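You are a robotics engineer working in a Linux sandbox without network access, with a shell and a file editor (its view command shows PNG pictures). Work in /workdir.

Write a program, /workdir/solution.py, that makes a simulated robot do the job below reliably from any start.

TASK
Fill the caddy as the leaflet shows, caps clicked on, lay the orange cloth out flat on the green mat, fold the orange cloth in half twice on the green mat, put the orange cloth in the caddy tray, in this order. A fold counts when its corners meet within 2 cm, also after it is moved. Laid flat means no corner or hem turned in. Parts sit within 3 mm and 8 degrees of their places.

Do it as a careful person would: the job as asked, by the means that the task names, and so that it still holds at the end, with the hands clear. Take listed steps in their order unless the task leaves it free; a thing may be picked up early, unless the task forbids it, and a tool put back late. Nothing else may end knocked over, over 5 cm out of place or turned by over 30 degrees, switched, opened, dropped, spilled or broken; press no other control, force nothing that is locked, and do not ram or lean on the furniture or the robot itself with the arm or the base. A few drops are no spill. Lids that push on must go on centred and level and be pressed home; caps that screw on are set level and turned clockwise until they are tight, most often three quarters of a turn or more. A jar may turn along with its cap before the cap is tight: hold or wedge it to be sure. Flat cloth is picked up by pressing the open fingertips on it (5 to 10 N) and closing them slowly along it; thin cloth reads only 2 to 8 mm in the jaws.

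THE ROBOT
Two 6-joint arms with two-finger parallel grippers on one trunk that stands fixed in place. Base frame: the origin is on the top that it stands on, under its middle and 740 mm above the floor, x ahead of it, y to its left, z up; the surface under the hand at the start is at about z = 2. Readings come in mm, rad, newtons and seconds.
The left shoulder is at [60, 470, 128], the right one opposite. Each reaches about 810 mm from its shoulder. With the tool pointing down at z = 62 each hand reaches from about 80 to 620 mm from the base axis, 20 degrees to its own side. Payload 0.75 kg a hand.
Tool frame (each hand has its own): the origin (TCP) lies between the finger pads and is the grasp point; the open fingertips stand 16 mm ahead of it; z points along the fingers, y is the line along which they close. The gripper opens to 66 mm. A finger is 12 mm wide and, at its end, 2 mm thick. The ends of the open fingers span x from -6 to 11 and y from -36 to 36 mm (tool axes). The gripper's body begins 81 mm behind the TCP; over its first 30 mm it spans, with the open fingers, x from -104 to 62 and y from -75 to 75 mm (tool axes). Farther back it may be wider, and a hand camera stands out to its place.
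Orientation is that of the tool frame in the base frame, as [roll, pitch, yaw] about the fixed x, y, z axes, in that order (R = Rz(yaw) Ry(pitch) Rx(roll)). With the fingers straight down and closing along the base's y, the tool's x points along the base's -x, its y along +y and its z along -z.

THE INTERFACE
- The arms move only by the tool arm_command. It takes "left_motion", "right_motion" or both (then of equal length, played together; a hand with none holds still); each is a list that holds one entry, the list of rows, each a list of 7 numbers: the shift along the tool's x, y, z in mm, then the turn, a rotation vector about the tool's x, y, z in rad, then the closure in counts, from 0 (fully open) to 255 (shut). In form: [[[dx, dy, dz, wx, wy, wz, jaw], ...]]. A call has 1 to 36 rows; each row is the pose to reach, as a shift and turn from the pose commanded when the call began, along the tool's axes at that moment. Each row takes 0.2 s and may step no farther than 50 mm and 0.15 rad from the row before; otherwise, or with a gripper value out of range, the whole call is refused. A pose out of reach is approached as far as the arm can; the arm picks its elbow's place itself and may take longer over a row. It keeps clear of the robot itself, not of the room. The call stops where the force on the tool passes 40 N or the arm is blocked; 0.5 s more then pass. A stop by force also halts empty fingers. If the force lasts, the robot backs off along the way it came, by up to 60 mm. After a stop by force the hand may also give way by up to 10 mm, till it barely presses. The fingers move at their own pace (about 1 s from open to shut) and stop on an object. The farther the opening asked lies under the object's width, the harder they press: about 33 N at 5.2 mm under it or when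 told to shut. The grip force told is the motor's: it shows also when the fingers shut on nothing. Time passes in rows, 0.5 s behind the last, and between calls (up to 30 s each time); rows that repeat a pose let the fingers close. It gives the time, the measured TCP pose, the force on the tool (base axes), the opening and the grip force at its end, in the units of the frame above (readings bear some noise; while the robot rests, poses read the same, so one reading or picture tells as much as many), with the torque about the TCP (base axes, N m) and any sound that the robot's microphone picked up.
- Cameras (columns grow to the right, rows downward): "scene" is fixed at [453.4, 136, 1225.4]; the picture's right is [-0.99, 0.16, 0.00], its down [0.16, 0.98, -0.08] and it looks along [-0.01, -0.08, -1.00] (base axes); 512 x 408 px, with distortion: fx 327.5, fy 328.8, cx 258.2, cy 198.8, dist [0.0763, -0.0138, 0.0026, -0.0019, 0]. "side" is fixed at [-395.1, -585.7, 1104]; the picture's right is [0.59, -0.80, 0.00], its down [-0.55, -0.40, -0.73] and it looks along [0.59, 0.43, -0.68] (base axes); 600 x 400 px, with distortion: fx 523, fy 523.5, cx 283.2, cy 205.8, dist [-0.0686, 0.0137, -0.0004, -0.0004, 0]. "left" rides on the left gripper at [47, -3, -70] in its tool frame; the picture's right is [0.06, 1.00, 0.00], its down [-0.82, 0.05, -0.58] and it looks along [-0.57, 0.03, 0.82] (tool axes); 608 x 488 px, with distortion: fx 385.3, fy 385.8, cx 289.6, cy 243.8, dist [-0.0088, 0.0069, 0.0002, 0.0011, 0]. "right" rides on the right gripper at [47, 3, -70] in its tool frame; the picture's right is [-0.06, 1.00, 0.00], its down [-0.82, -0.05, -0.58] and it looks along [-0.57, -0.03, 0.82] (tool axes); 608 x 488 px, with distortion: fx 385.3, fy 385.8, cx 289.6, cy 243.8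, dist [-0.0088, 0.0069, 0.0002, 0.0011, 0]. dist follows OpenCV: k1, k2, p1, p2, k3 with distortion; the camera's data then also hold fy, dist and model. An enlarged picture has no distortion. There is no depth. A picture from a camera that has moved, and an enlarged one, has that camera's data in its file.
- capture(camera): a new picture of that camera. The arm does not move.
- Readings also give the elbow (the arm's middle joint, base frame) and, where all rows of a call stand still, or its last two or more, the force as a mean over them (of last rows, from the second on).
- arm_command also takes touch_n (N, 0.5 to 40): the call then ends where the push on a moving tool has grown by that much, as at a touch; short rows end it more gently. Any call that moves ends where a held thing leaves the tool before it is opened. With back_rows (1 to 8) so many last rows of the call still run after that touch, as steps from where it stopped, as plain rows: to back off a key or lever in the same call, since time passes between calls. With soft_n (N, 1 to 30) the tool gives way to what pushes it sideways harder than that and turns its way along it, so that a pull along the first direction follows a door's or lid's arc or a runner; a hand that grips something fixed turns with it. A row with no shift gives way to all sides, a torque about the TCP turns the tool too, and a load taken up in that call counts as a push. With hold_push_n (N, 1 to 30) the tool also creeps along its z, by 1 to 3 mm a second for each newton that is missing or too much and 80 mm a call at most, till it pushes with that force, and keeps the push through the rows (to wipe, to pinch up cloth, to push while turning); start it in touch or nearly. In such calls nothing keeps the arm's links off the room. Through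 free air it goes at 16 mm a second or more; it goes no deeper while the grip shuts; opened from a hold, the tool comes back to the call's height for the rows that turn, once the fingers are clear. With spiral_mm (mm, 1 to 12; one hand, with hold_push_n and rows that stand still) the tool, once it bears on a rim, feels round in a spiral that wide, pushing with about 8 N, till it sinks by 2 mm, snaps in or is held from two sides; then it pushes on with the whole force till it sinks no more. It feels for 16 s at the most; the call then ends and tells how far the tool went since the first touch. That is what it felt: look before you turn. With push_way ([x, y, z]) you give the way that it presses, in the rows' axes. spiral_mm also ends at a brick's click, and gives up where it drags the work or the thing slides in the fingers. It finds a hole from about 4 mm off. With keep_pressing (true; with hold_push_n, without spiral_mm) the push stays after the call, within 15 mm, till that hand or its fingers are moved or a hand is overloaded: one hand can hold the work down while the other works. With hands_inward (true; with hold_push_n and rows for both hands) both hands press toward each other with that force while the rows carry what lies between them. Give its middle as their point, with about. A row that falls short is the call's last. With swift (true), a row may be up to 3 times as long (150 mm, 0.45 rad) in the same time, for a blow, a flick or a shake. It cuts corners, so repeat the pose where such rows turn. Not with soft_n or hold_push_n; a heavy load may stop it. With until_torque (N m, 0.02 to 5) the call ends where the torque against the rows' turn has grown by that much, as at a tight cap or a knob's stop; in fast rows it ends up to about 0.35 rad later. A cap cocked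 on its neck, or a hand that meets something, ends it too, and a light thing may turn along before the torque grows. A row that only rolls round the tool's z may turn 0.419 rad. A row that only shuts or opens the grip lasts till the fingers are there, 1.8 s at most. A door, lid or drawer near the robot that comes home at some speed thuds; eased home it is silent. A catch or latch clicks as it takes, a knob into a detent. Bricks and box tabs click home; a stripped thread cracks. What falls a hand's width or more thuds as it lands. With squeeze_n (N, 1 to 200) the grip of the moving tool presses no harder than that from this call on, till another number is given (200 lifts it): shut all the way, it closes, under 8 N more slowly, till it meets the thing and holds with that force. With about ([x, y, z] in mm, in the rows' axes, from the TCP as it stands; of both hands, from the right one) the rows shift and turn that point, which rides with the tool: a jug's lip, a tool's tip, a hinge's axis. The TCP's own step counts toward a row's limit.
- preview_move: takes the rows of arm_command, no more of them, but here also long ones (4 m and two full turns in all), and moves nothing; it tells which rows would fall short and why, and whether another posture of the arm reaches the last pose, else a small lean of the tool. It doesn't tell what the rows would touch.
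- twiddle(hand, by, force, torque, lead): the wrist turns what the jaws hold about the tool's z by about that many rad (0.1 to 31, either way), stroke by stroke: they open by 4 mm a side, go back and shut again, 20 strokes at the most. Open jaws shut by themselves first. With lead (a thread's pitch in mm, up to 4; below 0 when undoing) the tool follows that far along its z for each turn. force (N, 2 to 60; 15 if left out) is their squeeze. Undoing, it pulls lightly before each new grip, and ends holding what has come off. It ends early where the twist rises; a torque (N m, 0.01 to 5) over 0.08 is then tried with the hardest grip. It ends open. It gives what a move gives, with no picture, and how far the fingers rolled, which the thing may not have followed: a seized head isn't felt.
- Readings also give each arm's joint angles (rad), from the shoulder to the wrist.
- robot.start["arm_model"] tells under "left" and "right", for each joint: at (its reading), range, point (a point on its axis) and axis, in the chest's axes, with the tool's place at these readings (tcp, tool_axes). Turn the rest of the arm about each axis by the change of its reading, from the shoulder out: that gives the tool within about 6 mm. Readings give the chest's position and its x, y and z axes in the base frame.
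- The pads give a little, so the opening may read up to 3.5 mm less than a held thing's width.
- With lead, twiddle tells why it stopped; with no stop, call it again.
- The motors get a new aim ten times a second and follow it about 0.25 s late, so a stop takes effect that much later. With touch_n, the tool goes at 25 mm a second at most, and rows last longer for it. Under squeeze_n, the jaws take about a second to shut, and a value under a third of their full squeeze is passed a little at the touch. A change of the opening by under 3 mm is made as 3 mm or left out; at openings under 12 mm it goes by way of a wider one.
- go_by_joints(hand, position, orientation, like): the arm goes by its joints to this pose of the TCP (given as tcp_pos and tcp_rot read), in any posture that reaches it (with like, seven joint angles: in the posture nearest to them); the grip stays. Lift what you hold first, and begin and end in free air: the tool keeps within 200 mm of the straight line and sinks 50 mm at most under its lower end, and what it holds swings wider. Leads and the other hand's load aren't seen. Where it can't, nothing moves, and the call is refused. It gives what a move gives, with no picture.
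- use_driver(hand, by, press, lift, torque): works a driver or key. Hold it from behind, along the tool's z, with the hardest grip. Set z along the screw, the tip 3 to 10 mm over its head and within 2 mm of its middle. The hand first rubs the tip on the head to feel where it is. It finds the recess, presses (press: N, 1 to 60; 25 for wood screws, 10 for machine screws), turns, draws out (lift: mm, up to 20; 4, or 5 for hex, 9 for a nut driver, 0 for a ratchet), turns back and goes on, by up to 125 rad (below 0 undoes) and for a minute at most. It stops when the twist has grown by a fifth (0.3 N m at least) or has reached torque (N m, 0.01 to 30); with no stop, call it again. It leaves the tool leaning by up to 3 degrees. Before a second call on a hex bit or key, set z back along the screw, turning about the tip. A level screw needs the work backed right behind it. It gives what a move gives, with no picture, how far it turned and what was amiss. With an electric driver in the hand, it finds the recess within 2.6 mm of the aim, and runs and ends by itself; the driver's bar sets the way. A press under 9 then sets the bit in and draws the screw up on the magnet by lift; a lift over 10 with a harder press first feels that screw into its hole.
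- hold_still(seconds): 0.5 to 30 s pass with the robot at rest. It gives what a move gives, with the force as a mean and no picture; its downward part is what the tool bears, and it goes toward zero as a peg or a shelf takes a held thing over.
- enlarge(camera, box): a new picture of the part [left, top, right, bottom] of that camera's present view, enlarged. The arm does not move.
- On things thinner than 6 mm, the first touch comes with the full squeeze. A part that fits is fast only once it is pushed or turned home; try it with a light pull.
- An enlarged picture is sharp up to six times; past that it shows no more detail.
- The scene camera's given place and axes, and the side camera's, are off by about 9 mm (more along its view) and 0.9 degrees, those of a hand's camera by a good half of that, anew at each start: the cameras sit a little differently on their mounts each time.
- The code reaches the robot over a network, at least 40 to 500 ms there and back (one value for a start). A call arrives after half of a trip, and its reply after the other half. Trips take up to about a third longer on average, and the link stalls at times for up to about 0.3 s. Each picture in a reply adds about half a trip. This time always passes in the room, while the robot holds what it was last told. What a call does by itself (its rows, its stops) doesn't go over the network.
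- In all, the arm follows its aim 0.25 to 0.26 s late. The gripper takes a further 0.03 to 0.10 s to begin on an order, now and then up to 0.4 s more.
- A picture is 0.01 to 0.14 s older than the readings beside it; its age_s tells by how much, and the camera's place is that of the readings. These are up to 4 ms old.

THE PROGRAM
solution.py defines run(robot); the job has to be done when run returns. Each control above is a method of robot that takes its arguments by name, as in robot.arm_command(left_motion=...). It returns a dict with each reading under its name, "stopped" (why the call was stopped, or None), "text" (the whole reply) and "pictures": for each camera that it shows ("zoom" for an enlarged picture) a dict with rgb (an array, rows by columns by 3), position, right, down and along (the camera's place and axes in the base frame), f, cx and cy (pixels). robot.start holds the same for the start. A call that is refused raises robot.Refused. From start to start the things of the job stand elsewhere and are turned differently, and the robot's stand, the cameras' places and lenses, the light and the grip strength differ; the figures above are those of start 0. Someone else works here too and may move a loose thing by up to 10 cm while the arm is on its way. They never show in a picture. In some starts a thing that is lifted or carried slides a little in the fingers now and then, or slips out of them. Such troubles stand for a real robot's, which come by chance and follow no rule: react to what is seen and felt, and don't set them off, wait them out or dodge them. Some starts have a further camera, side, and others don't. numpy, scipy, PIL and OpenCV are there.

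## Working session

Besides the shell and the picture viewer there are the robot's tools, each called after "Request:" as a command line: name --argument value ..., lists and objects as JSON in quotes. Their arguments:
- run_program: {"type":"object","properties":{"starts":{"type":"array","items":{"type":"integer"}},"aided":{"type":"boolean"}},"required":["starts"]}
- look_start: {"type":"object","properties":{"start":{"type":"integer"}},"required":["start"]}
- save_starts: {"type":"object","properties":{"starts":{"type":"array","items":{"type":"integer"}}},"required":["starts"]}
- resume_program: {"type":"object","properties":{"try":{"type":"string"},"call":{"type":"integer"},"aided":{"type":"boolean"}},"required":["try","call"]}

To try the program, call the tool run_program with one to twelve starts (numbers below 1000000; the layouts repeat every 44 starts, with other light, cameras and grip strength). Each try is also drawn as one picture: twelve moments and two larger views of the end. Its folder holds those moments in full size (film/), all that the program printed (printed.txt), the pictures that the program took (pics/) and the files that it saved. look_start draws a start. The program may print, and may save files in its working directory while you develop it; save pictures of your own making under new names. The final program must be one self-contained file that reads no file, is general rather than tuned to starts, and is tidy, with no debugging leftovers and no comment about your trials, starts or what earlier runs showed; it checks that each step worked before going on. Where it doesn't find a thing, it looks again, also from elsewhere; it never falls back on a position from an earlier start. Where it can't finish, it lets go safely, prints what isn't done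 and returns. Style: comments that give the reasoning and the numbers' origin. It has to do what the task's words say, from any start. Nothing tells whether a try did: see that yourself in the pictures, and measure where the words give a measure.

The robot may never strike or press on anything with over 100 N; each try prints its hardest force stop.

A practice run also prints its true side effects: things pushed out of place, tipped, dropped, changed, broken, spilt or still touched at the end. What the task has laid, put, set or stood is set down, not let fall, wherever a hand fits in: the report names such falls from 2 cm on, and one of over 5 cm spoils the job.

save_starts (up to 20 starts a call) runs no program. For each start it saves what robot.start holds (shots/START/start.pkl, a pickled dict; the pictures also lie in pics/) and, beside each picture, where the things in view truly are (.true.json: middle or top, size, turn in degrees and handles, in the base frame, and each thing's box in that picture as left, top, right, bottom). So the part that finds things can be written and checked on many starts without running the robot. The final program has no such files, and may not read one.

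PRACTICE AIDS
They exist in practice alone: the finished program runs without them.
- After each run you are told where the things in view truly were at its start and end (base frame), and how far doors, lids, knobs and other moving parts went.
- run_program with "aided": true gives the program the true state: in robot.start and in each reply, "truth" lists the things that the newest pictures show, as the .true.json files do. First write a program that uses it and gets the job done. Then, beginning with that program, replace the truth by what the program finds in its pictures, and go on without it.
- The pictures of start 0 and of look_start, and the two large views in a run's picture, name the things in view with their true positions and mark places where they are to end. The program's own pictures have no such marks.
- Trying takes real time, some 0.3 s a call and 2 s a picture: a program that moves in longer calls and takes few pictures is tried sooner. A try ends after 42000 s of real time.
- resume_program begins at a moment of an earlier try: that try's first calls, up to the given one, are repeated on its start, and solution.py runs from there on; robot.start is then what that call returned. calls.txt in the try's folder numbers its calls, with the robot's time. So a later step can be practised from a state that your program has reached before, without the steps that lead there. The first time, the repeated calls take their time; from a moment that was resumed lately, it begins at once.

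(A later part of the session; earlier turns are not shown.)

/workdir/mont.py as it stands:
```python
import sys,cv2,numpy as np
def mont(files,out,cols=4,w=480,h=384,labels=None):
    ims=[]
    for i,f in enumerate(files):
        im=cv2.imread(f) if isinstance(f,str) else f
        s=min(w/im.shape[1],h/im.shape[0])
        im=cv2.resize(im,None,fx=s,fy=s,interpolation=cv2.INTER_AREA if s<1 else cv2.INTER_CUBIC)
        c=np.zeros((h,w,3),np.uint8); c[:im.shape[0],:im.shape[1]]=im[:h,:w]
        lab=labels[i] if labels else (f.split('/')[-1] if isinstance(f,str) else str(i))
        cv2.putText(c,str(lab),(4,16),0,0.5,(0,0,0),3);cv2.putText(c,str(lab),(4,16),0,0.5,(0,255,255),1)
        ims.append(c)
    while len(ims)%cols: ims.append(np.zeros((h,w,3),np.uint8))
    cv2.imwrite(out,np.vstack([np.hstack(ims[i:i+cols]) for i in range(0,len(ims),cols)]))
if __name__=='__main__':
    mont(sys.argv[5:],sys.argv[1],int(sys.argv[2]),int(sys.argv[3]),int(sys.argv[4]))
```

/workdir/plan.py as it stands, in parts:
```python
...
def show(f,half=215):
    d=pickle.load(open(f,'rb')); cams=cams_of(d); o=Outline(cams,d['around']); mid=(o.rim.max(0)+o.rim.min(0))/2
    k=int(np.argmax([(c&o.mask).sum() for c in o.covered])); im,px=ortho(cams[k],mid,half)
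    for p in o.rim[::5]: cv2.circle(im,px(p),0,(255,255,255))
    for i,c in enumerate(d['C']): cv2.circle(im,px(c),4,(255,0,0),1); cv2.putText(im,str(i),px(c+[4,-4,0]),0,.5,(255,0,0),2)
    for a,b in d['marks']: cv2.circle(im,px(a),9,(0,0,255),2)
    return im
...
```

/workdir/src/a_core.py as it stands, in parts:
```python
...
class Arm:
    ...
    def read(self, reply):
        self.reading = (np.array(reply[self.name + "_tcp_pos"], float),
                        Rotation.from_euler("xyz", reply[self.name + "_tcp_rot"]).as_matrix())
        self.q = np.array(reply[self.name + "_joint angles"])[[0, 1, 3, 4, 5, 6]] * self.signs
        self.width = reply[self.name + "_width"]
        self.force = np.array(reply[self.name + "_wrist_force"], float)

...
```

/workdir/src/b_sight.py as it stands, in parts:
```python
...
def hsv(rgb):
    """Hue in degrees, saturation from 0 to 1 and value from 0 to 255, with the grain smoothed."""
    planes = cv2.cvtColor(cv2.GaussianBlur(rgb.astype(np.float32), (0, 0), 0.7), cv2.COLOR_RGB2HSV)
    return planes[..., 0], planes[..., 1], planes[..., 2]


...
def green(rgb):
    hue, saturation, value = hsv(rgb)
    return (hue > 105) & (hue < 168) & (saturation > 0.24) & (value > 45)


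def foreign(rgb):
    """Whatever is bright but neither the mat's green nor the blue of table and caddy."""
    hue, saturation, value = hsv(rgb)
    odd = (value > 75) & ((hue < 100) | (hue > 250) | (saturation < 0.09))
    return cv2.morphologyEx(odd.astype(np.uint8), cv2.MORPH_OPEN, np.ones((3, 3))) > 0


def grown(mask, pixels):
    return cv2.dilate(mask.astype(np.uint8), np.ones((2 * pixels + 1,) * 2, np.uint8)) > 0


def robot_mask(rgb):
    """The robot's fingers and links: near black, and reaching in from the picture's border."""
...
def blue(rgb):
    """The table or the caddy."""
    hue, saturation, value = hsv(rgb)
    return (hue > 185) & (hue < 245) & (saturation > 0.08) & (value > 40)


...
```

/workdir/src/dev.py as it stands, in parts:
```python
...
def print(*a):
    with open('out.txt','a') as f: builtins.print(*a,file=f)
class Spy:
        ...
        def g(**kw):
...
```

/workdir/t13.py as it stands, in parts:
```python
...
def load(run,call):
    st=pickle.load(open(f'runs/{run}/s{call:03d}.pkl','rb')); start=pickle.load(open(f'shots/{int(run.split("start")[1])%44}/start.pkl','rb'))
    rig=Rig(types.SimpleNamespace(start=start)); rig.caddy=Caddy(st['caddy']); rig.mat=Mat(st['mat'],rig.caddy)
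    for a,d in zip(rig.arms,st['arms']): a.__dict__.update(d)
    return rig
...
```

```bash
cd /workdir && sed -n 250,334p src/b_sight.py; ls runs/050_start26/pics/*right.png; python3 mont.py v/a.png 4 380 305 $(ls runs/050_start26/pics/*right.png | tail -7) runs/050_start26/pics/006_scene.png
```

```text
        rows, columns = np.nonzero(labels == np.bincount(labels[-10:].ravel(), minlength=2)[1:].argmax() + 1)
        if len(rows) == 0:
            return None
        best = np.argmax(-np.sign(corner[1]) * columns - rows)
        tips.append([columns[best] + left, rows[best] + top])
    # The tips lie side by side and 66 mm apart, whatever the error of the mount.
    apart = np.diff(lens.on_plane(tips, TIP_CORNERS[0, 2]), axis=0)[0]
    return np.array(tips, float) if abs(apart[0]) < 2 and abs(apart[1] - 66) < 12 else None


def calibrate(arms, landmarks, loose):
    """Fits the arms' errors to all their sightings, and the landmarks' places within `loose` mm."""
    size = len(ERROR_SPREAD)
    spread = np.r_[np.tile(ERROR_SPREAD, len(arms)), np.tile(loose * np.array([1, 1, 1 / 600]), len(landmarks))]
    expected = np.r_[np.zeros(size * len(arms)), np.ravel([mark.place for mark in landmarks])]
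    for _ in range(6):
        places = np.ravel([mark.place for mark in landmarks])
        values = np.r_[np.ravel([arm.errors for arm in arms]), places]
        matrix, misses = [np.diag(1 / spread)], [(values - expected) / spread]
        for k, arm in enumerate(arms):
            for q, seen in arm.sightings:
                position, axes = arm.eye(arm.truly(q))
                miss = seen.equations @ np.r_[position - seen.camera.position, turn_of(axes @ seen.camera.axes.T),
                                              places - seen.places, 1]
                rows = np.zeros((len(miss), len(values)))
                rows[:, k * size:(k + 1) * size] = seen.equations[:, :6] @ arm.eye_slopes(q)
                rows[:, -len(places):] = seen.equations[:, 6:-1]
                # A picture that disagrees with the others has locked on wrong edges: it counts less.
                weight = 1 / np.sqrt(1 + miss @ miss / 30)
                matrix.append(weight * rows)
                misses.append(weight * miss)
            if arm.tips is not None:
                def tip_misses(errors):
                    return (arm.lens.placed(*arm.true_mount(errors)).project(TIP_CORNERS) - arm.tips).ravel() / 2

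                rows = np.zeros((4, len(values)))
                rows[:, k * size:(k + 1) * size] = slopes(tip_misses, arm.errors, ERROR_SPREAD * 1e-3)
                matrix.append(rows)
                misses.append(tip_misses(arm.errors))
        values = values - spread * np.linalg.lstsq(np.vstack(matrix) * spread, np.concatenate(misses), rcond=None)[0]
        for k, arm in enumerate(arms):
            arm.errors = values[k * size:(k + 1) * size]
        for mark, place in zip(landmarks, values[-len(places):].reshape(-1, 3)):
            mark.place = place


def plan_view(camera, image, place, half, cell, z):
    """An image as it lies on the plane at height z around a place; rows go along its x."""
    x, y = (np.arange(-h, h + cell / 2, cell) for h in half)
    points = Landmark(place).world(np.stack(np.broadcast_arrays(x[:, None], y[None], z), -1))
    return sample(image.astype(np.float32), camera.project(points)) * camera.sees(points, 0), points


def find_rectangle(camera, evidence, half, z):
    """The place on the table where a rectangle of this size covers the most evidence, and its mean."""
    best = (-1.0, None)
    for angle in np.arange(-0.2, 0.201, 0.02):
        view, points = plan_view(camera, evidence, (400, 0, angle), (400, 700), 3.0, z)
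        inner = cv2.blur(view, tuple(int(h * 2 / 3) for h in half[::-1]), borderType=cv2.BORDER_CONSTANT)
        cell = np.unravel_index(np.argmax(inner), inner.shape)
        if inner[cell] > best[0]:
            best = (inner[cell], np.r_[points[cell][:2], angle])
    return best


def blue(rgb):
    """The table or the caddy."""
    hue, saturation, value = hsv(rgb)
    return (hue > 185) & (hue < 245) & (saturation > 0.08) & (value > 40)


def find_mat(camera, caddy):
    share, place = find_rectangle(camera, 1.0 * green(camera.rgb) - blue(camera.rgb), MAT_HALF, MAT_TOP)
    return Mat(place, caddy) if share > 0.1 else None


def find_caddy(camera):
    """The caddy is a darker, redder blue than the table."""
    hue, _, value = hsv(camera.rgb)
    bluish = blue(camera.rgb) & ~grown(robot_mask(camera.rgb), 2)
    if bluish.sum() < 500:
        return None
    slate = bluish & (hue > 211) & (value < 0.75 * np.percentile(value[bluish], 85))
    share, place = find_rectangle(camera, 2.0 * slate - bluish - green(camera.rgb), CADDY_HALF, CADDY_TOP / 2)
    return Caddy(place) if share > 0.3 else None
runs/050_start26/pics/000_right.png
runs/050_start26/pics/027_right.png
runs/050_start26/pics/029_right.png
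runs/050_start26/pics/032_right.png
runs/050_start26/pics/035_right.png
runs/050_start26/pics/037_right.png
runs/050_start26/pics/040_right.png
runs/050_start26/pics/042_right.png
```

View /workdir/v/a.png

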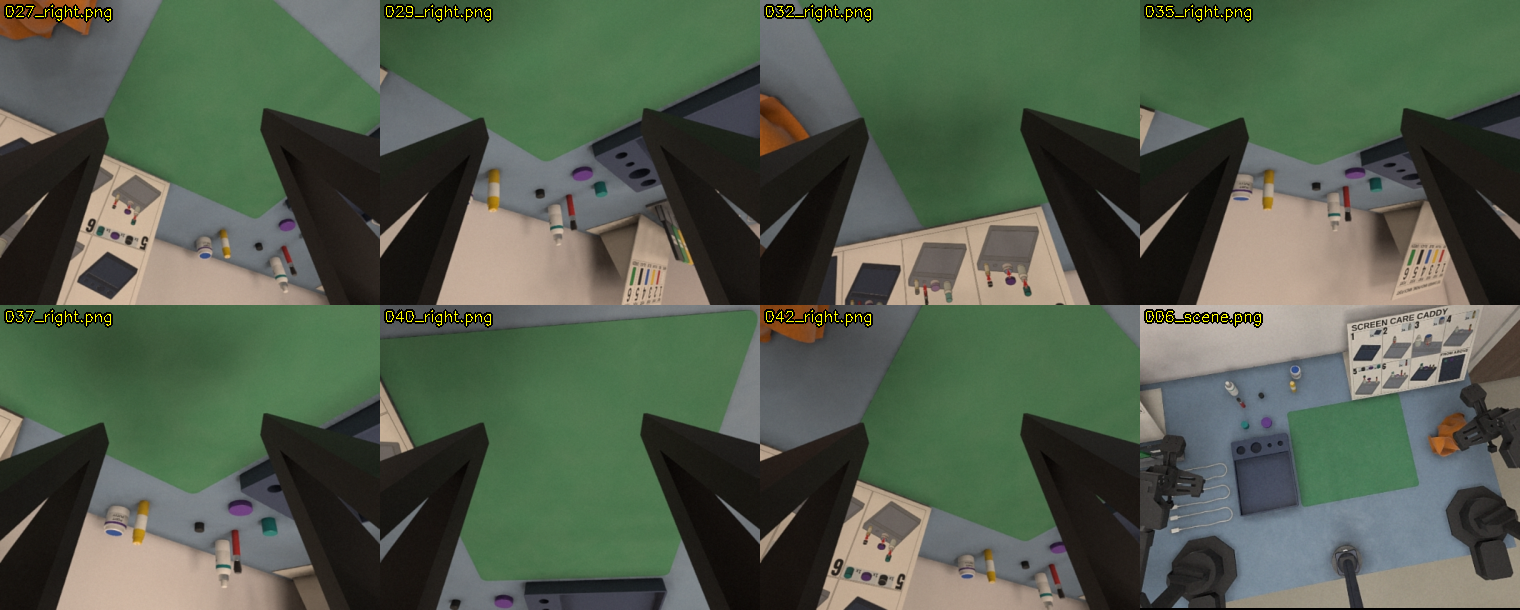

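```bash
cd /workdir && cat off.py | head -40; cat > t30.py <<'E'
import sys,glob
exec(open('src/a_core.py').read()+open('src/b_sight.py').read())
from PIL import Image
for f in sorted(glob.glob('runs/050_start26/pics/0[2-4]*_right.png')):
    rgb=np.array(Image.open(f).convert('RGB')); h,s,v=hsv(rgb)
    near=grown(green(rgb),6)&~grown(green(rgb),3)&~grown(robot_mask(rgb),4)
    print(f[-13:], 'foreign share near mat %.2f'%foreign(rgb)[near].mean(),'blue %.2f'%blue(rgb)[near].mean(),'sat',np.percentile(s[near],[10,50,90]).round(3),'hue',np.percentile(h[near],[10,50,90]).round(), np.median(rgb[near],0))
E
python3 t30.py
```

```text
# offline helpers
import pickle,glob,sys,time,json,os
exec(''.join(open(f).read() for f in sorted(glob.glob('/workdir/src/[a-z]_*.py'))))
np.set_printoptions(suppress=True,linewidth=200,precision=1)
def pic(f):
    d=json.load(open(f[:-4]+'.json')); d['rgb']=cv2.imread(f)[...,::-1].copy(); return d
class Fake:
    def __init__(s,run):
        st=int(run.split('start')[1]); s.start=pickle.load(open(f'/workdir/shots/{st%44}/start.pkl','rb')); s.log=pickle.load(open(run+'/log.pkl','rb'))
        s.files=[f for f in sorted(glob.glob(run+'/pics/*.png')) if not os.path.basename(f).startswith('000_')]
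        T=json.load(open(f'/workdir/shots/{st%44}/pics/000_scene.true.json')); T=T['things'] if isinstance(T,dict) else T
        s.my=[t for t in T if t['name']=='green mat'][0]['top'][1]
    def shots(s):
        last=s.start; k=0
        for n,l in enumerate(s.log):
            if l['call'] in('capture','enlarge'):
                yield n+1,l['kw']['camera'],l['call'],s.files[k],last,l; k+=1
            else: last=l
def overlay(seen):
    im=seen.camera.rgb[...,::-1].copy(); E,shown,found,px=seen.debug
    for u,s,f in zip(seen.camera.project(E[:,:3]),shown,found):
        if s: cv2.circle(im,tuple((u*8).astype(int).tolist()),8,(0,255,255) if f else (0,0,255),-1,cv2.LINE_AA,3)
    return im
def replay(run,upto=33,verbose=False):
    F=Fake(run); rig=Rig(F); pics={'left':[],'right':[]}; o=[]
    for n,cam,call,f,last,l in F.shots():
        if cam not in pics or call!='capture' or n>upto: continue
        arm=getattr(rig,cam); arm.read(last); c=Camera(pic(f)); arm.read_camera(c); c=c.placed(*arm.eye(arm.pose)); pics[cam].append(c.rgb)
        if not rig.mat:
            rig.caddy=find_caddy(c); seen=Sighting(c,[rig.caddy],0.1,25); rig.mat=find_mat(seen.camera, rig.caddy); rig.mat.loose=8.; rig.landmarks=[rig.caddy,rig.mat]
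        if cam=='right': rig.mat.loose=.5
        if len(pics[cam])==7: arm.tips=find_tips(arm,pics[cam])
        k=len(arm.sightings); rig.learn_from(arm,c)
        if len(arm.sightings)>k:
            s=arm.sightings[-1][1]; d=s.change[:3]+np.cross(s.change[3:6],arm.pose[0]-s.camera.position); o.append(f'{length(d):.1f}/{s.share:.2f}'.replace('/0.','/.').replace('/1.00',''))
        else: o.append('X')
    rig.surveyed=True
    if verbose: print(run[5:],' '.join(o),'\n    mat',(rig.mat.place-[374,F.my,0])*[1,1,57.3],'rel',rig.mat.own(at_height(rig.caddy.place,0))[:2],((rig.caddy.place[2]-rig.mat.place[2])*57.3).round(2))
    return F,rig
027_right.png foreign share near mat 0.82 blue 0.30 sat [0.066 0.086 0.237] hue [ 31. 202. 209.] [117. 123. 127.]
029_right.png foreign share near mat 0.65 blue 0.52 sat [0.081 0.096 0.243] hue [ 28. 204. 210.] [117. 123. 124.]
032_right.png foreign share near mat 0.95 blue 0.19 sat [0.067 0.085 0.241] hue [ 31. 199. 210.] [108. 112. 114.]
035_right.png foreign share near mat 0.72 blue 0.41 sat [0.076 0.095 0.247] hue [ 28. 202. 210.] [115. 121. 125.]
037_right.png foreign share near mat 0.54 blue 0.66 sat [0.082 0.095 0.213] hue [ 29. 205. 210.] [123. 129. 134.]
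040_right.png foreign share near mat 0.75 blue 0.20 sat [0.044 0.068 0.228] hue [173. 203. 212.] [108. 112. 115.]
042_right.png foreign share near mat 0.85 blue 0.29 sat [0.064 0.089 0.239] hue [ 30. 201. 210.] [109. 114. 118.]
```

```bash
cd /workdir && cat > t31.py <<'E'
import sys,glob,os
exec(open('src/a_core.py').read()+open('src/b_sight.py').read())
from PIL import Image
seen=set(); rows=[]
for d in sorted(glob.glob('runs/0[3-5]*_start*')):
    st=int(d.split('start')[1])
    if st in seen: continue
    ok=False
    for cam in ('left','right'):
        fs=[f for f in sorted(glob.glob(d+f'/pics/0[0-4]*_{cam}.png')) if '000_' not in f][:7]
        if len(fs)<7: continue
        ok=True; M=[];T=[]
        for f in fs:
            rgb=np.array(Image.open(f).convert('RGB')); g=green(rgb); h,s,v=hsv(rgb)
            M.append(rgb[~grown(~g,4)]); near=grown(g,9)&~grown(g,4)&~grown(robot_mask(rgb),4)&(h>150)&(h<250)&(v>80); T.append(rgb[near])
        m=np.median(np.vstack(M),0); t=np.median(np.vstack(T),0); rows.append(np.r_[m[0]/m[1],m[2]/m[1],t[0]/t[1],t[2]/t[1],m[1],t[1]])
        print(st,cam[0],m,t,'mat r/g %.2f b/g %.2f  table r/g %.2f b/g %.2f'%tuple(rows[-1][:4])) if len(sys.argv)>1 else 0
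    if ok: seen.add(st)
R=np.array(rows); print(len(R)); print(R.mean(0).round(3),R.std(0).round(3),R.min(0).round(3),R.max(0).round(3),sep='\n')
print('table/mat', (R[:,2]/R[:,0]).mean().round(3),(R[:,2]/R[:,0]).std().round(3),(R[:,3]/R[:,1]).mean().round(3),(R[:,3]/R[:,1]).std().round(3))
print(np.c_[R[:,0],R[:,1],R[:,2],R[:,3],R[:,4]][np.argsort(R[:,3]-R[:,2])][[0,1,2,3,4,-3,-2,-1]].round(2))
E
python3 t31.py
```

```text
40
[  0.591   0.74    0.848   1.118 141.375 142.95 ]
[ 0.025  0.031  0.034  0.042 16.355 15.558]
[  0.55    0.67    0.79    1.034 106.    111.   ]
[  0.661   0.85    0.949   1.255 178.    178.   ]
table/mat 1.433 0.012 1.512 0.018
[[  0.66   0.67   0.95   1.03 112.  ]
 [  0.63   0.71   0.9    1.08 129.  ]
 [  0.63   0.71   0.89   1.08 157.  ]
 [  0.61   0.69   0.87   1.07 119.  ]
 [  0.61   0.72   0.89   1.09 150.  ]
 [  0.57   0.79   0.82   1.2  140.  ]
 [  0.57   0.79   0.81   1.21 127.  ]
 [  0.55   0.85   0.8    1.26 140.  ]]
```

```bash
cd /workdir && cat pl2.py; cat kl.py; for d in runs/047_* runs/050_*; do echo -n "$(basename $d):$(ls $d/o*.pkl 2>/dev/null| head -1 | xargs -r basename) "; done; python3 - <<'E'
import json,numpy as np
Zs=[]
for s in range(44):
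    T=json.load(open(f'/workdir/shots/{s}/pics/000_scene.true.json')); T=T['things'] if isinstance(T,dict) else T
    c=[t for t in T if t['name']=='orange cloth']
    if c: Zs.append((s,np.array(c[0]['own_corners'])[:,2].round().astype(int).tolist(),c[0]['top_z']))
print(' '.join('%d:%s/%d'%(s,','.join(map(str,z)),t) for s,z,t in Zs))
E
```

```text
# pl2.py RUN start:call,call ... : plan views of chosen outlines -> v/a.png
from plan import *
ims=[];lab=[]
for a in sys.argv[2:]:
    s,cs=a.split(':')
    for c in cs.split(','): ims.append(show(f'runs/{sys.argv[1]}_start{s}/o{int(c):03d}.pkl',int(os.environ.get('HALF',170)))); lab.append(f'{s} {c}')
w=int(os.environ.get('W',340)); mont(ims,'v/a.png',int(os.environ.get('COLS',5)),w,w,lab)
"""compact cloth log: kl.py RUN starts|all [tags regex]"""
import sys,re,glob,ast,numpy as np
run=sys.argv[1]; S=sys.argv[2].split(',') if sys.argv[2]!='all' else sorted((d.split('start')[1] for d in glob.glob(f'runs/{run}_start*')),key=int); pat=sys.argv[3] if len(sys.argv)>3 else None
for s in S:
    out=[]
    for l in open(f'runs/{run}_start{s}/out.txt'):
        if l.startswith('K '):
            h,tag,wd,t=l.rstrip().split('|'); tag=tag.strip(); n=h.split()[1]
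            C=np.array(ast.literal_eval(t[:t.rindex(']')+1])) if t else None; op=t.split()[-2] if t else ''
            if pat:
                if re.search(pat,tag): out.append(f'\n  {n} {tag} {wd.strip()} {t.replace(" ","").replace("]]","]] ")}')
            elif tag.startswith('square'): out.append(f' {n}[{tag.split()[1][:4]}/{op}]')
            elif tag.startswith('pair'): out.append(' P('+' '.join(x.split('/')[0] for x in tag.split()[2:])+')')
            elif tag.startswith('taut'): out.append('t'+tag.split()[1]+'/'+tag.split()[3])
            elif tag.startswith('setback'): out.append(' !'+tag[8:40])
            elif tag in('shut','pinch'): out.append('x' if '0.0' in wd.replace(' ','').strip('[]').split(',') else '.')
            elif tag.startswith('box'): out.append(f' {tag}')
            elif tag in('trail','smooth','flat','end'): out.append(' '+tag.upper())
        elif re.match(r'VARIANT|\w*(Error|Trouble|Setback|Refused)',l): out.append(' '+l.strip()[:90])
    print(s,''.join(out))
047_start10:o038.pkl 047_start12:o038.pkl 047_start14:o038.pkl 047_start19:o038.pkl 047_start2:o038.pkl 047_start22:o038.pkl 047_start38:o038.pkl 047_start4:o038.pkl 050_start10:o038.pkl 050_start14:o038.pkl 050_start19:o038.pkl 050_start2:o038.pkl 050_start22:o038.pkl 050_start26: 050_start38:o038.pkl 050_start4:o038.pkl 050_start7:o038.pkl 050_start9:o038.pkl 0:1,1,14,1/66 1:1,1,14,1/63 2:1,1,45,1/52 3:1,4,12,1/47 4:1,1,33,1/52 5:1,1,32,1/53 6:1,11,15,19/74 7:1,16,29,3/62 8:1,1,27,25/55 9:1,1,20,1/59 10:1,1,40,2/65 11:1,1,28,2/52 12:1,1,33,17/52 13:1,1,15,1/55 14:1,1,45,1/69 15:3,1,29,1/63 16:1,1,37,1/50 17:1,1,25,2/58 18:1,1,8,3/66 19:1,1,21,1/57 20:1,6,31,1/64 21:1,1,20,1/50 22:1,1,21,1/50 23:1,1,26,1/51 24:1,1,32,9/53 25:1,1,35,1/52 26:1,17,21,5/77 27:1,1,7,2/77 28:1,1,28,1/58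 29:1,1,23,5/59 30:1,1,23,9/70 31:1,17,18,1/53 32:1,1,28,3/52 33:1,1,32,1/53 34:2,1,41,42/56 35:1,1,41,1/57 36:1,1,21,1/77 37:1,1,10,11/68 38:1,1,46,4/71 39:1,1,19,16/59 40:1,13,43,2/61 41:1,1,4,1/62 42:1,14,23,7/49 43:1,1,25,1/81
```

```bash
cd /workdir && cat plan.py; python3 kl.py 047 all | cut -c1-420; python3 - <<'E'
import sys; sys.argv=['x']
from plan import *
fs=sorted(glob.glob('runs/04[7]_*/o038.pkl')+[f'runs/050_start{s}/o038.pkl' for s in (7,9)]+glob.glob('runs/036_*/o038.pkl'))
seen=set(); ims=[];lab=[]
for f in fs:
    s=f.split('start')[1].split('/')[0]
    if s in seen: continue
    seen.add(s); ims.append(show(f,120)); lab.append(s)
mont(ims,'v/a.png',5,300,300,lab)
E
```

```text
# plan.py RUNPREFIX starts... : plan views of saved outlines (o*.pkl) with true corners -> v/a.png
from off import *
from mont import mont
def cams_of(d):
    out=[]
    for c in d['cams']:
        k=Camera.__new__(Camera); k.__dict__.update(c); out.append(k)
    return out
def ortho(cam,mid,half=215,cell=1.,z=3):
    n=int(2*half/cell); g=np.indices((n,n))*cell; P=np.stack([mid[0]+half-g[0],mid[1]+half-g[1],np.full((n,n),z)],-1); u=cam.project(P).astype(np.float32)
    return cv2.remap(cam.rgb[...,::-1],u[...,0],u[...,1],cv2.INTER_LINEAR),(lambda p:(int((mid[1]+half-p[1])/cell),int((mid[0]+half-p[0])/cell)))
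def show(f,half=215):
    d=pickle.load(open(f,'rb')); cams=cams_of(d); o=Outline(cams,d['around']); mid=(o.rim.max(0)+o.rim.min(0))/2
    k=int(np.argmax([(c&o.mask).sum() for c in o.covered])); im,px=ortho(cams[k],mid,half)
    for p in o.rim[::5]: cv2.circle(im,px(p),0,(255,255,255))
    for i,c in enumerate(d['C']): cv2.circle(im,px(c),4,(255,0,0),1); cv2.putText(im,str(i),px(c+[4,-4,0]),0,.5,(255,0,0),2)
    for a,b in d['marks']: cv2.circle(im,px(a),9,(0,0,255),2)
    return im
if __name__=='__main__':
    ims=[];lab=[]; cols=int(os.environ.get('COLS',6)); skip=int(os.environ.get('SKIP',1))
    for s in sys.argv[2:]:
        fs=sorted(glob.glob(f'runs/{sys.argv[1]}_start{s}/o*.pkl'))[skip:skip+cols]
        ims+=[show(f) for f in fs]+[np.zeros((9,9,3),np.uint8)]*(cols-len(fs)); lab+=[f'{s} {f[-7:-4]}' for f in fs]+['']*(cols-len(fs))
    w=int(os.environ.get('W',270)); mont(ims,'v/a.png',cols,w,w,lab)
2  #38[0.17/0.22]. #57[0.41/0.43] P(c1:29 c3:38).t280/198 #101[0.46/0.48] P(c2:5 c3:55)x !a move was stopped: stopped in r #130[0.45/0.47]. #145[0.43/0.46] P(c1:27 c3:2).t281/238 #184[0.58/0.59] P(c2:8 c3:3) !a move was stopped: out of reach
4  #38[0.19/0.21]. #56[0.44/0.44] P(c1:1 c3:3).t289/234 #98[0.51/0.52] P(c2:3 c3:3) !a move was stopped: out of reach
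10  #38[0.17/0.19]. #56[0.30/0.32] P(c3:39 c1:7).t263/193 #83[0.46/0.46] P(c0:10 c1:3). !a hand has no room there #104[0.43/0.44] P(c3:76 c1:44).t256/185 #131[0.51/0.52] P(c0:7 c1:4). !a hand has no room there #152[0.47/0.48] P(c3:76 c1:3).t268/214 #181[0.50/0.52] P(c0:6 c1:4). !a hand has no room there #204[0.46/0.48]. #223[0.28/0.31] !a move was stopped: out of reach
12  #38[0.20/0.26]. #57[0.42/0.44] P(c1:11 c3:5).t294/231 #92[0.55/0.54] P(c1:3 c2:6).t201/188 #118[0.97/0.97] SMOOTH #134[0.97/0.98] SMOOTH #151[0.98/1.0] FLAT. box [279. 148.] fill 0.949 hidden 40 box [139. 136.] fill 0.946 hidden 0 box [150. 142.] fill 0.924 hidden 0 END
14  #38[0.16/0.19]. #56[0.49/0.51] P(c1:14 c3:4).t291/248 #90[0.53/0.54] P(c2:4 c3:3). !a hand has no room there #111[0.50/0.51] P(c1:12 c3:41).t283/219 #140[0.52/0.53] P(c2:11 c3:47)x !a move was stopped: out of reach
19  #38[0.16/0.2]x. #67[0.44/0.48] P(c2:3 c3:3).t201/181 #90[0.96/0.98] SMOOTH #108[0.98/1.0] SMOOTH #126[0.98/1.0] SMOOTH #144[0.99/1.0] SMOOTH #162[0.98/0.99] P(c0:4 c3:3).t212/187 #192[0.94/0.96] SMOOTH #208[0.97/0.98] SMOOTH #226[0.97/0.98] SMOOTH #242[0.98/1.0] SMOOTH #260[0.97/0.99] P(c3:3 c2:2)x !the cloth is not where it was #284[0.95/0.97] SMOOTH #299[0.98/0.99] SMOOTH #317[0.98/1.0] SMOOTH #333[0.97/0.99] S
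22  #38[0.16/0.2]. #57[0.48/0.49] P(c1:38 c3:5).t282/243 #87[0.61/0.63] P(c0:4 c3:3). !a hand has no room there #105[0.60/0.62] P(c1:9 c0:5).t191/173 #135[0.80/0.83] P(c3:50 c0:3).t198/179 #164[0.85/0.86] SMOOTH #179[0.87/0.9] SMOOTH #197[0.88/0.9] SMOOTH #213[0.89/0.91] SMOOTH #230[0.89/0.92] P(c2:2 c1:3).t206/173 #255[0.89/0.91] SMOOTH #273[0.90/0.93] SMOOTH #291[0.92/0.93] SMOOTH #309[0.95/0.97] SMOOTH #325[0.96/0
38  #38[0.18/0.2]. #56[0.43/0.45] P(c1:37 c3:3).t297/241 #96[0.55/0.56] P(c2:3 c3:3)x !a hand has no room there #126[0.54/0.56] P(c2:4 c3:2). !a hand has no room there #154[0.51/0.53] P(c1:34 c3:63).t282/226 #182[0.59/0.6] P(c1:13 c2:4) !a hand has no room there #194[0.59/0.6] P(c1:15 c3:3).t289/275 #216[0.52/0.52]. !the right hand cannot reach [335 #240[0.23/0.25]. #257[0.29/0.32] P(c0:13 c2:58).t245/195 #299[0.42/0
```

View /workdir/v/a.png

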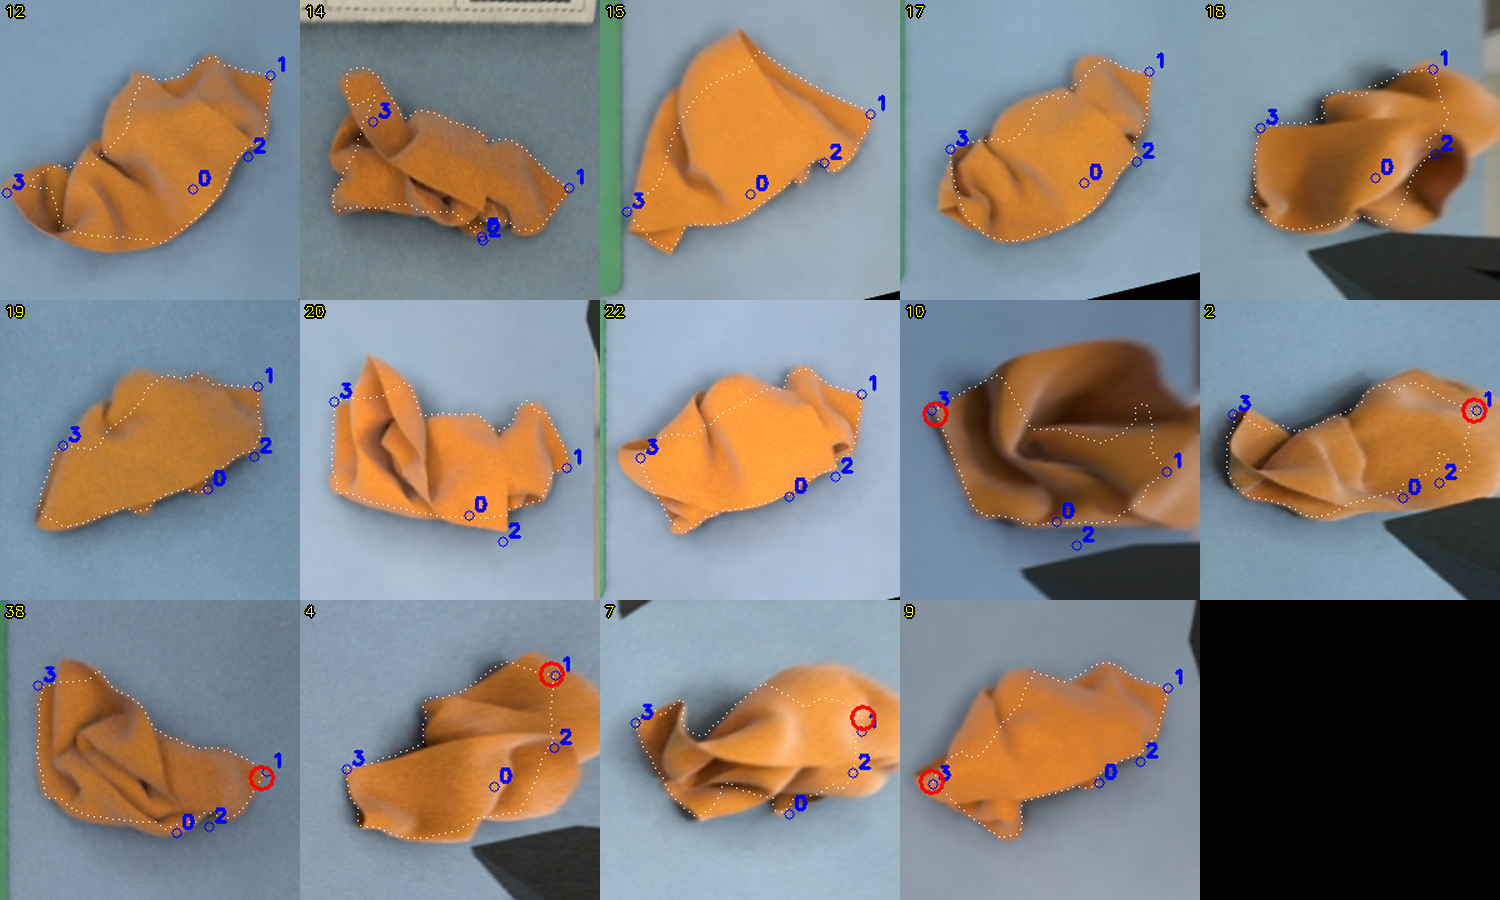

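```bash
cd /workdir && cat > pm.py <<'E'
# pinch statistics
import pickle,glob,sys,numpy as np
from scipy.spatial.transform import Rotation as Ro
rows=[]
for d in sum((sorted(glob.glob(f'runs/{r}_start*')) for r in sys.argv[1].split(',')),[]):
    L=pickle.load(open(d+'/log.pkl','rb')); last=None
    for n,l in enumerate(L):
        kw=l['kw']
        if l['call']=='arm_command' and kw.get('hold_push_n') in (6,7):
            hs=[h for h in('left','right') if h+'_motion' in kw]
            for h in hs:
                m=np.array(kw[h+'_motion'][0])
                if m[-1,6]==255 and last[h+'_width']>20:
                    R=Ro.from_euler('xyz',last[h+'_tcp_rot']).as_matrix(); p=np.array(last[h+'_tcp_pos']); sh=np.array([60,470 if h=='left' else -470]); rad=(p[:2]-sh)/np.linalg.norm(p[:2]-sh)
                    cmd=R@m[-1,:3]; got=np.array(l[h+'_tcp_pos'])-p; u=cmd/max(np.linalg.norm(cmd),1e-6)
                    rows.append((d[5:],n+1,h[0],len(hs),np.arccos(-R[2,2]),u[:2]@rad,np.linalg.norm(p[:2]-sh),np.linalg.norm(cmd),got@u,got[2],last[h+'_wrist_force'][2],l[h+'_wrist_force'][2],l[h+'_width'],l['time_s']-last['time_s']))
        if 'time_s' in l and 'left_tcp_pos' in l: last=l
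A=np.array([r[3:] for r in rows]); miss=A[:,9]<0.7; c=A[:,4]>5
print(len(A),'miss',miss.sum(),'corner',c.sum(),(miss&c).sum())
for name,k,bins in (('hands',0,[0,1.5,3]),('lean',1,[0,.1,.2,.35,.8]),('radial',2,[-1.1,-.7,-.25,.25,.7,1.1]),('reach',3,[0,400,480,550,600,800]),('got',5,[-20,8,12,16,20,24,50]),('Fz0',7,[-20,0,4,8,12,40]),('Fz1',8,[-20,0,4,8,12,40])):
    print(name,' '.join('%g..%g:%d/%d'%(a,b,(miss&c&(A[:,k]>=a)&(A[:,k]<b)).sum(),(c&(A[:,k]>=a)&(A[:,k]<b)).sum()) for a,b in zip(bins,bins[1:])))
print('widths',np.percentile(A[c&~miss,9],[5,25,50,75,95]))
if len(sys.argv)>2:
  for r in rows:
    if r[12]<.7: print(r[:4],np.round(r[4:],1).tolist())
E
python3 pm.py 047 v | cut -c1-200; python3 pm.py 047,050,049
```

```text
102 miss 8 corner 100 8
hands 0..1.5:2/18 1.5..3:6/82
lean 0..0.1:2/46 0.1..0.2:0/5 0.2..0.35:0/11 0.35..0.8:6/38
radial -1.1..-0.7:1/6 -0.7..-0.25:0/13 -0.25..0.25:0/8 0.25..0.7:5/40 0.7..1.1:2/33
reach 0..400:1/18 400..480:1/19 480..550:0/33 550..600:0/2 600..800:6/28
got -20..8:0/5 8..12:1/14 12..16:3/30 16..20:2/42 20..24:1/7 24..50:1/2
Fz0 -20..0:0/0 0..4:0/1 4..8:6/30 8..12:0/34 12..40:2/35
Fz1 -20..0:0/0 0..4:0/1 4..8:6/47 8..12:2/51 12..40:0/1
widths [1.6   1.8   1.9   2.4   6.635]
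('047_start14', 152, 'l', 2) [0.5, 0.7, 646.6, 24.0, 14.1, 0.1, 7.0, 7.9, 0.0, 1.9]
('047_start14', 161, 'l', 1) [0.6, 0.7, 670.4, 24.0, 12.8, -0.2, 6.8, 4.3, 0.0, 2.1]
('047_start19', 46, 'r', 1) [0.0, -1.0, 329.3, 24.0, 20.2, -0.1, 12.6, 7.7, 0.0, 1.8]
('047_start19', 272, 'l', 2) [0.4, 0.3, 651.1, 24.0, 16.3, -0.1, 6.6, 6.7, 0.0, 1.8]
('047_start2', 113, 'l', 2) [0.6, 0.7, 649.2, 24.0, 25.5, 31.8, 7.5, 9.4, 0.0, 2.5]
('047_start22', 447, 'r', 2) [0.0, 0.4, 421.2, 24.0, 15.9, 0.0, 15.1, 7.5, 0.0, 1.9]
('047_start22', 514, 'l', 2) [0.4, 0.7, 620.2, 24.0, 19.4, 0.2, 6.2, 10.9, 0.0, 1.9]
('047_start38', 107, 'l', 2) [0.5, 0.4, 664.9, 24.0, 9.5, -0.4, 7.2, 7.7, 0.0, 1.9]
386 miss 66 corner 378 66
hands 0..1.5:22/102 1.5..3:44/276
lean 0..0.1:52/279 0.1..0.2:5/30 0.2..0.35:0/17 0.35..0.8:9/52
radial -1.1..-0.7:5/33 -0.7..-0.25:9/61 -0.25..0.25:9/37 0.25..0.7:26/118 0.7..1.1:17/129
reach 0..400:20/99 400..480:21/99 480..550:10/91 550..600:6/42 600..800:9/47
got -20..8:2/16 8..12:4/43 12..16:16/102 16..20:39/192 20..24:4/23 24..50:1/2
Fz0 -20..0:0/0 0..4:0/2 4..8:11/65 8..12:15/145 12..40:40/166
Fz1 -20..0:0/0 0..4:0/2 4..8:30/165 8..12:35/208 12..40:1/3
widths [1.5   1.8   1.9   2.4   6.645]
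```

```bash
cd /workdir && HALF=190 W=370 COLS=4 python3 pl2.py 047 2:101 4:98 10:83,131 12:92 14:90 22:87 38:96
```

```text
(no output)
```

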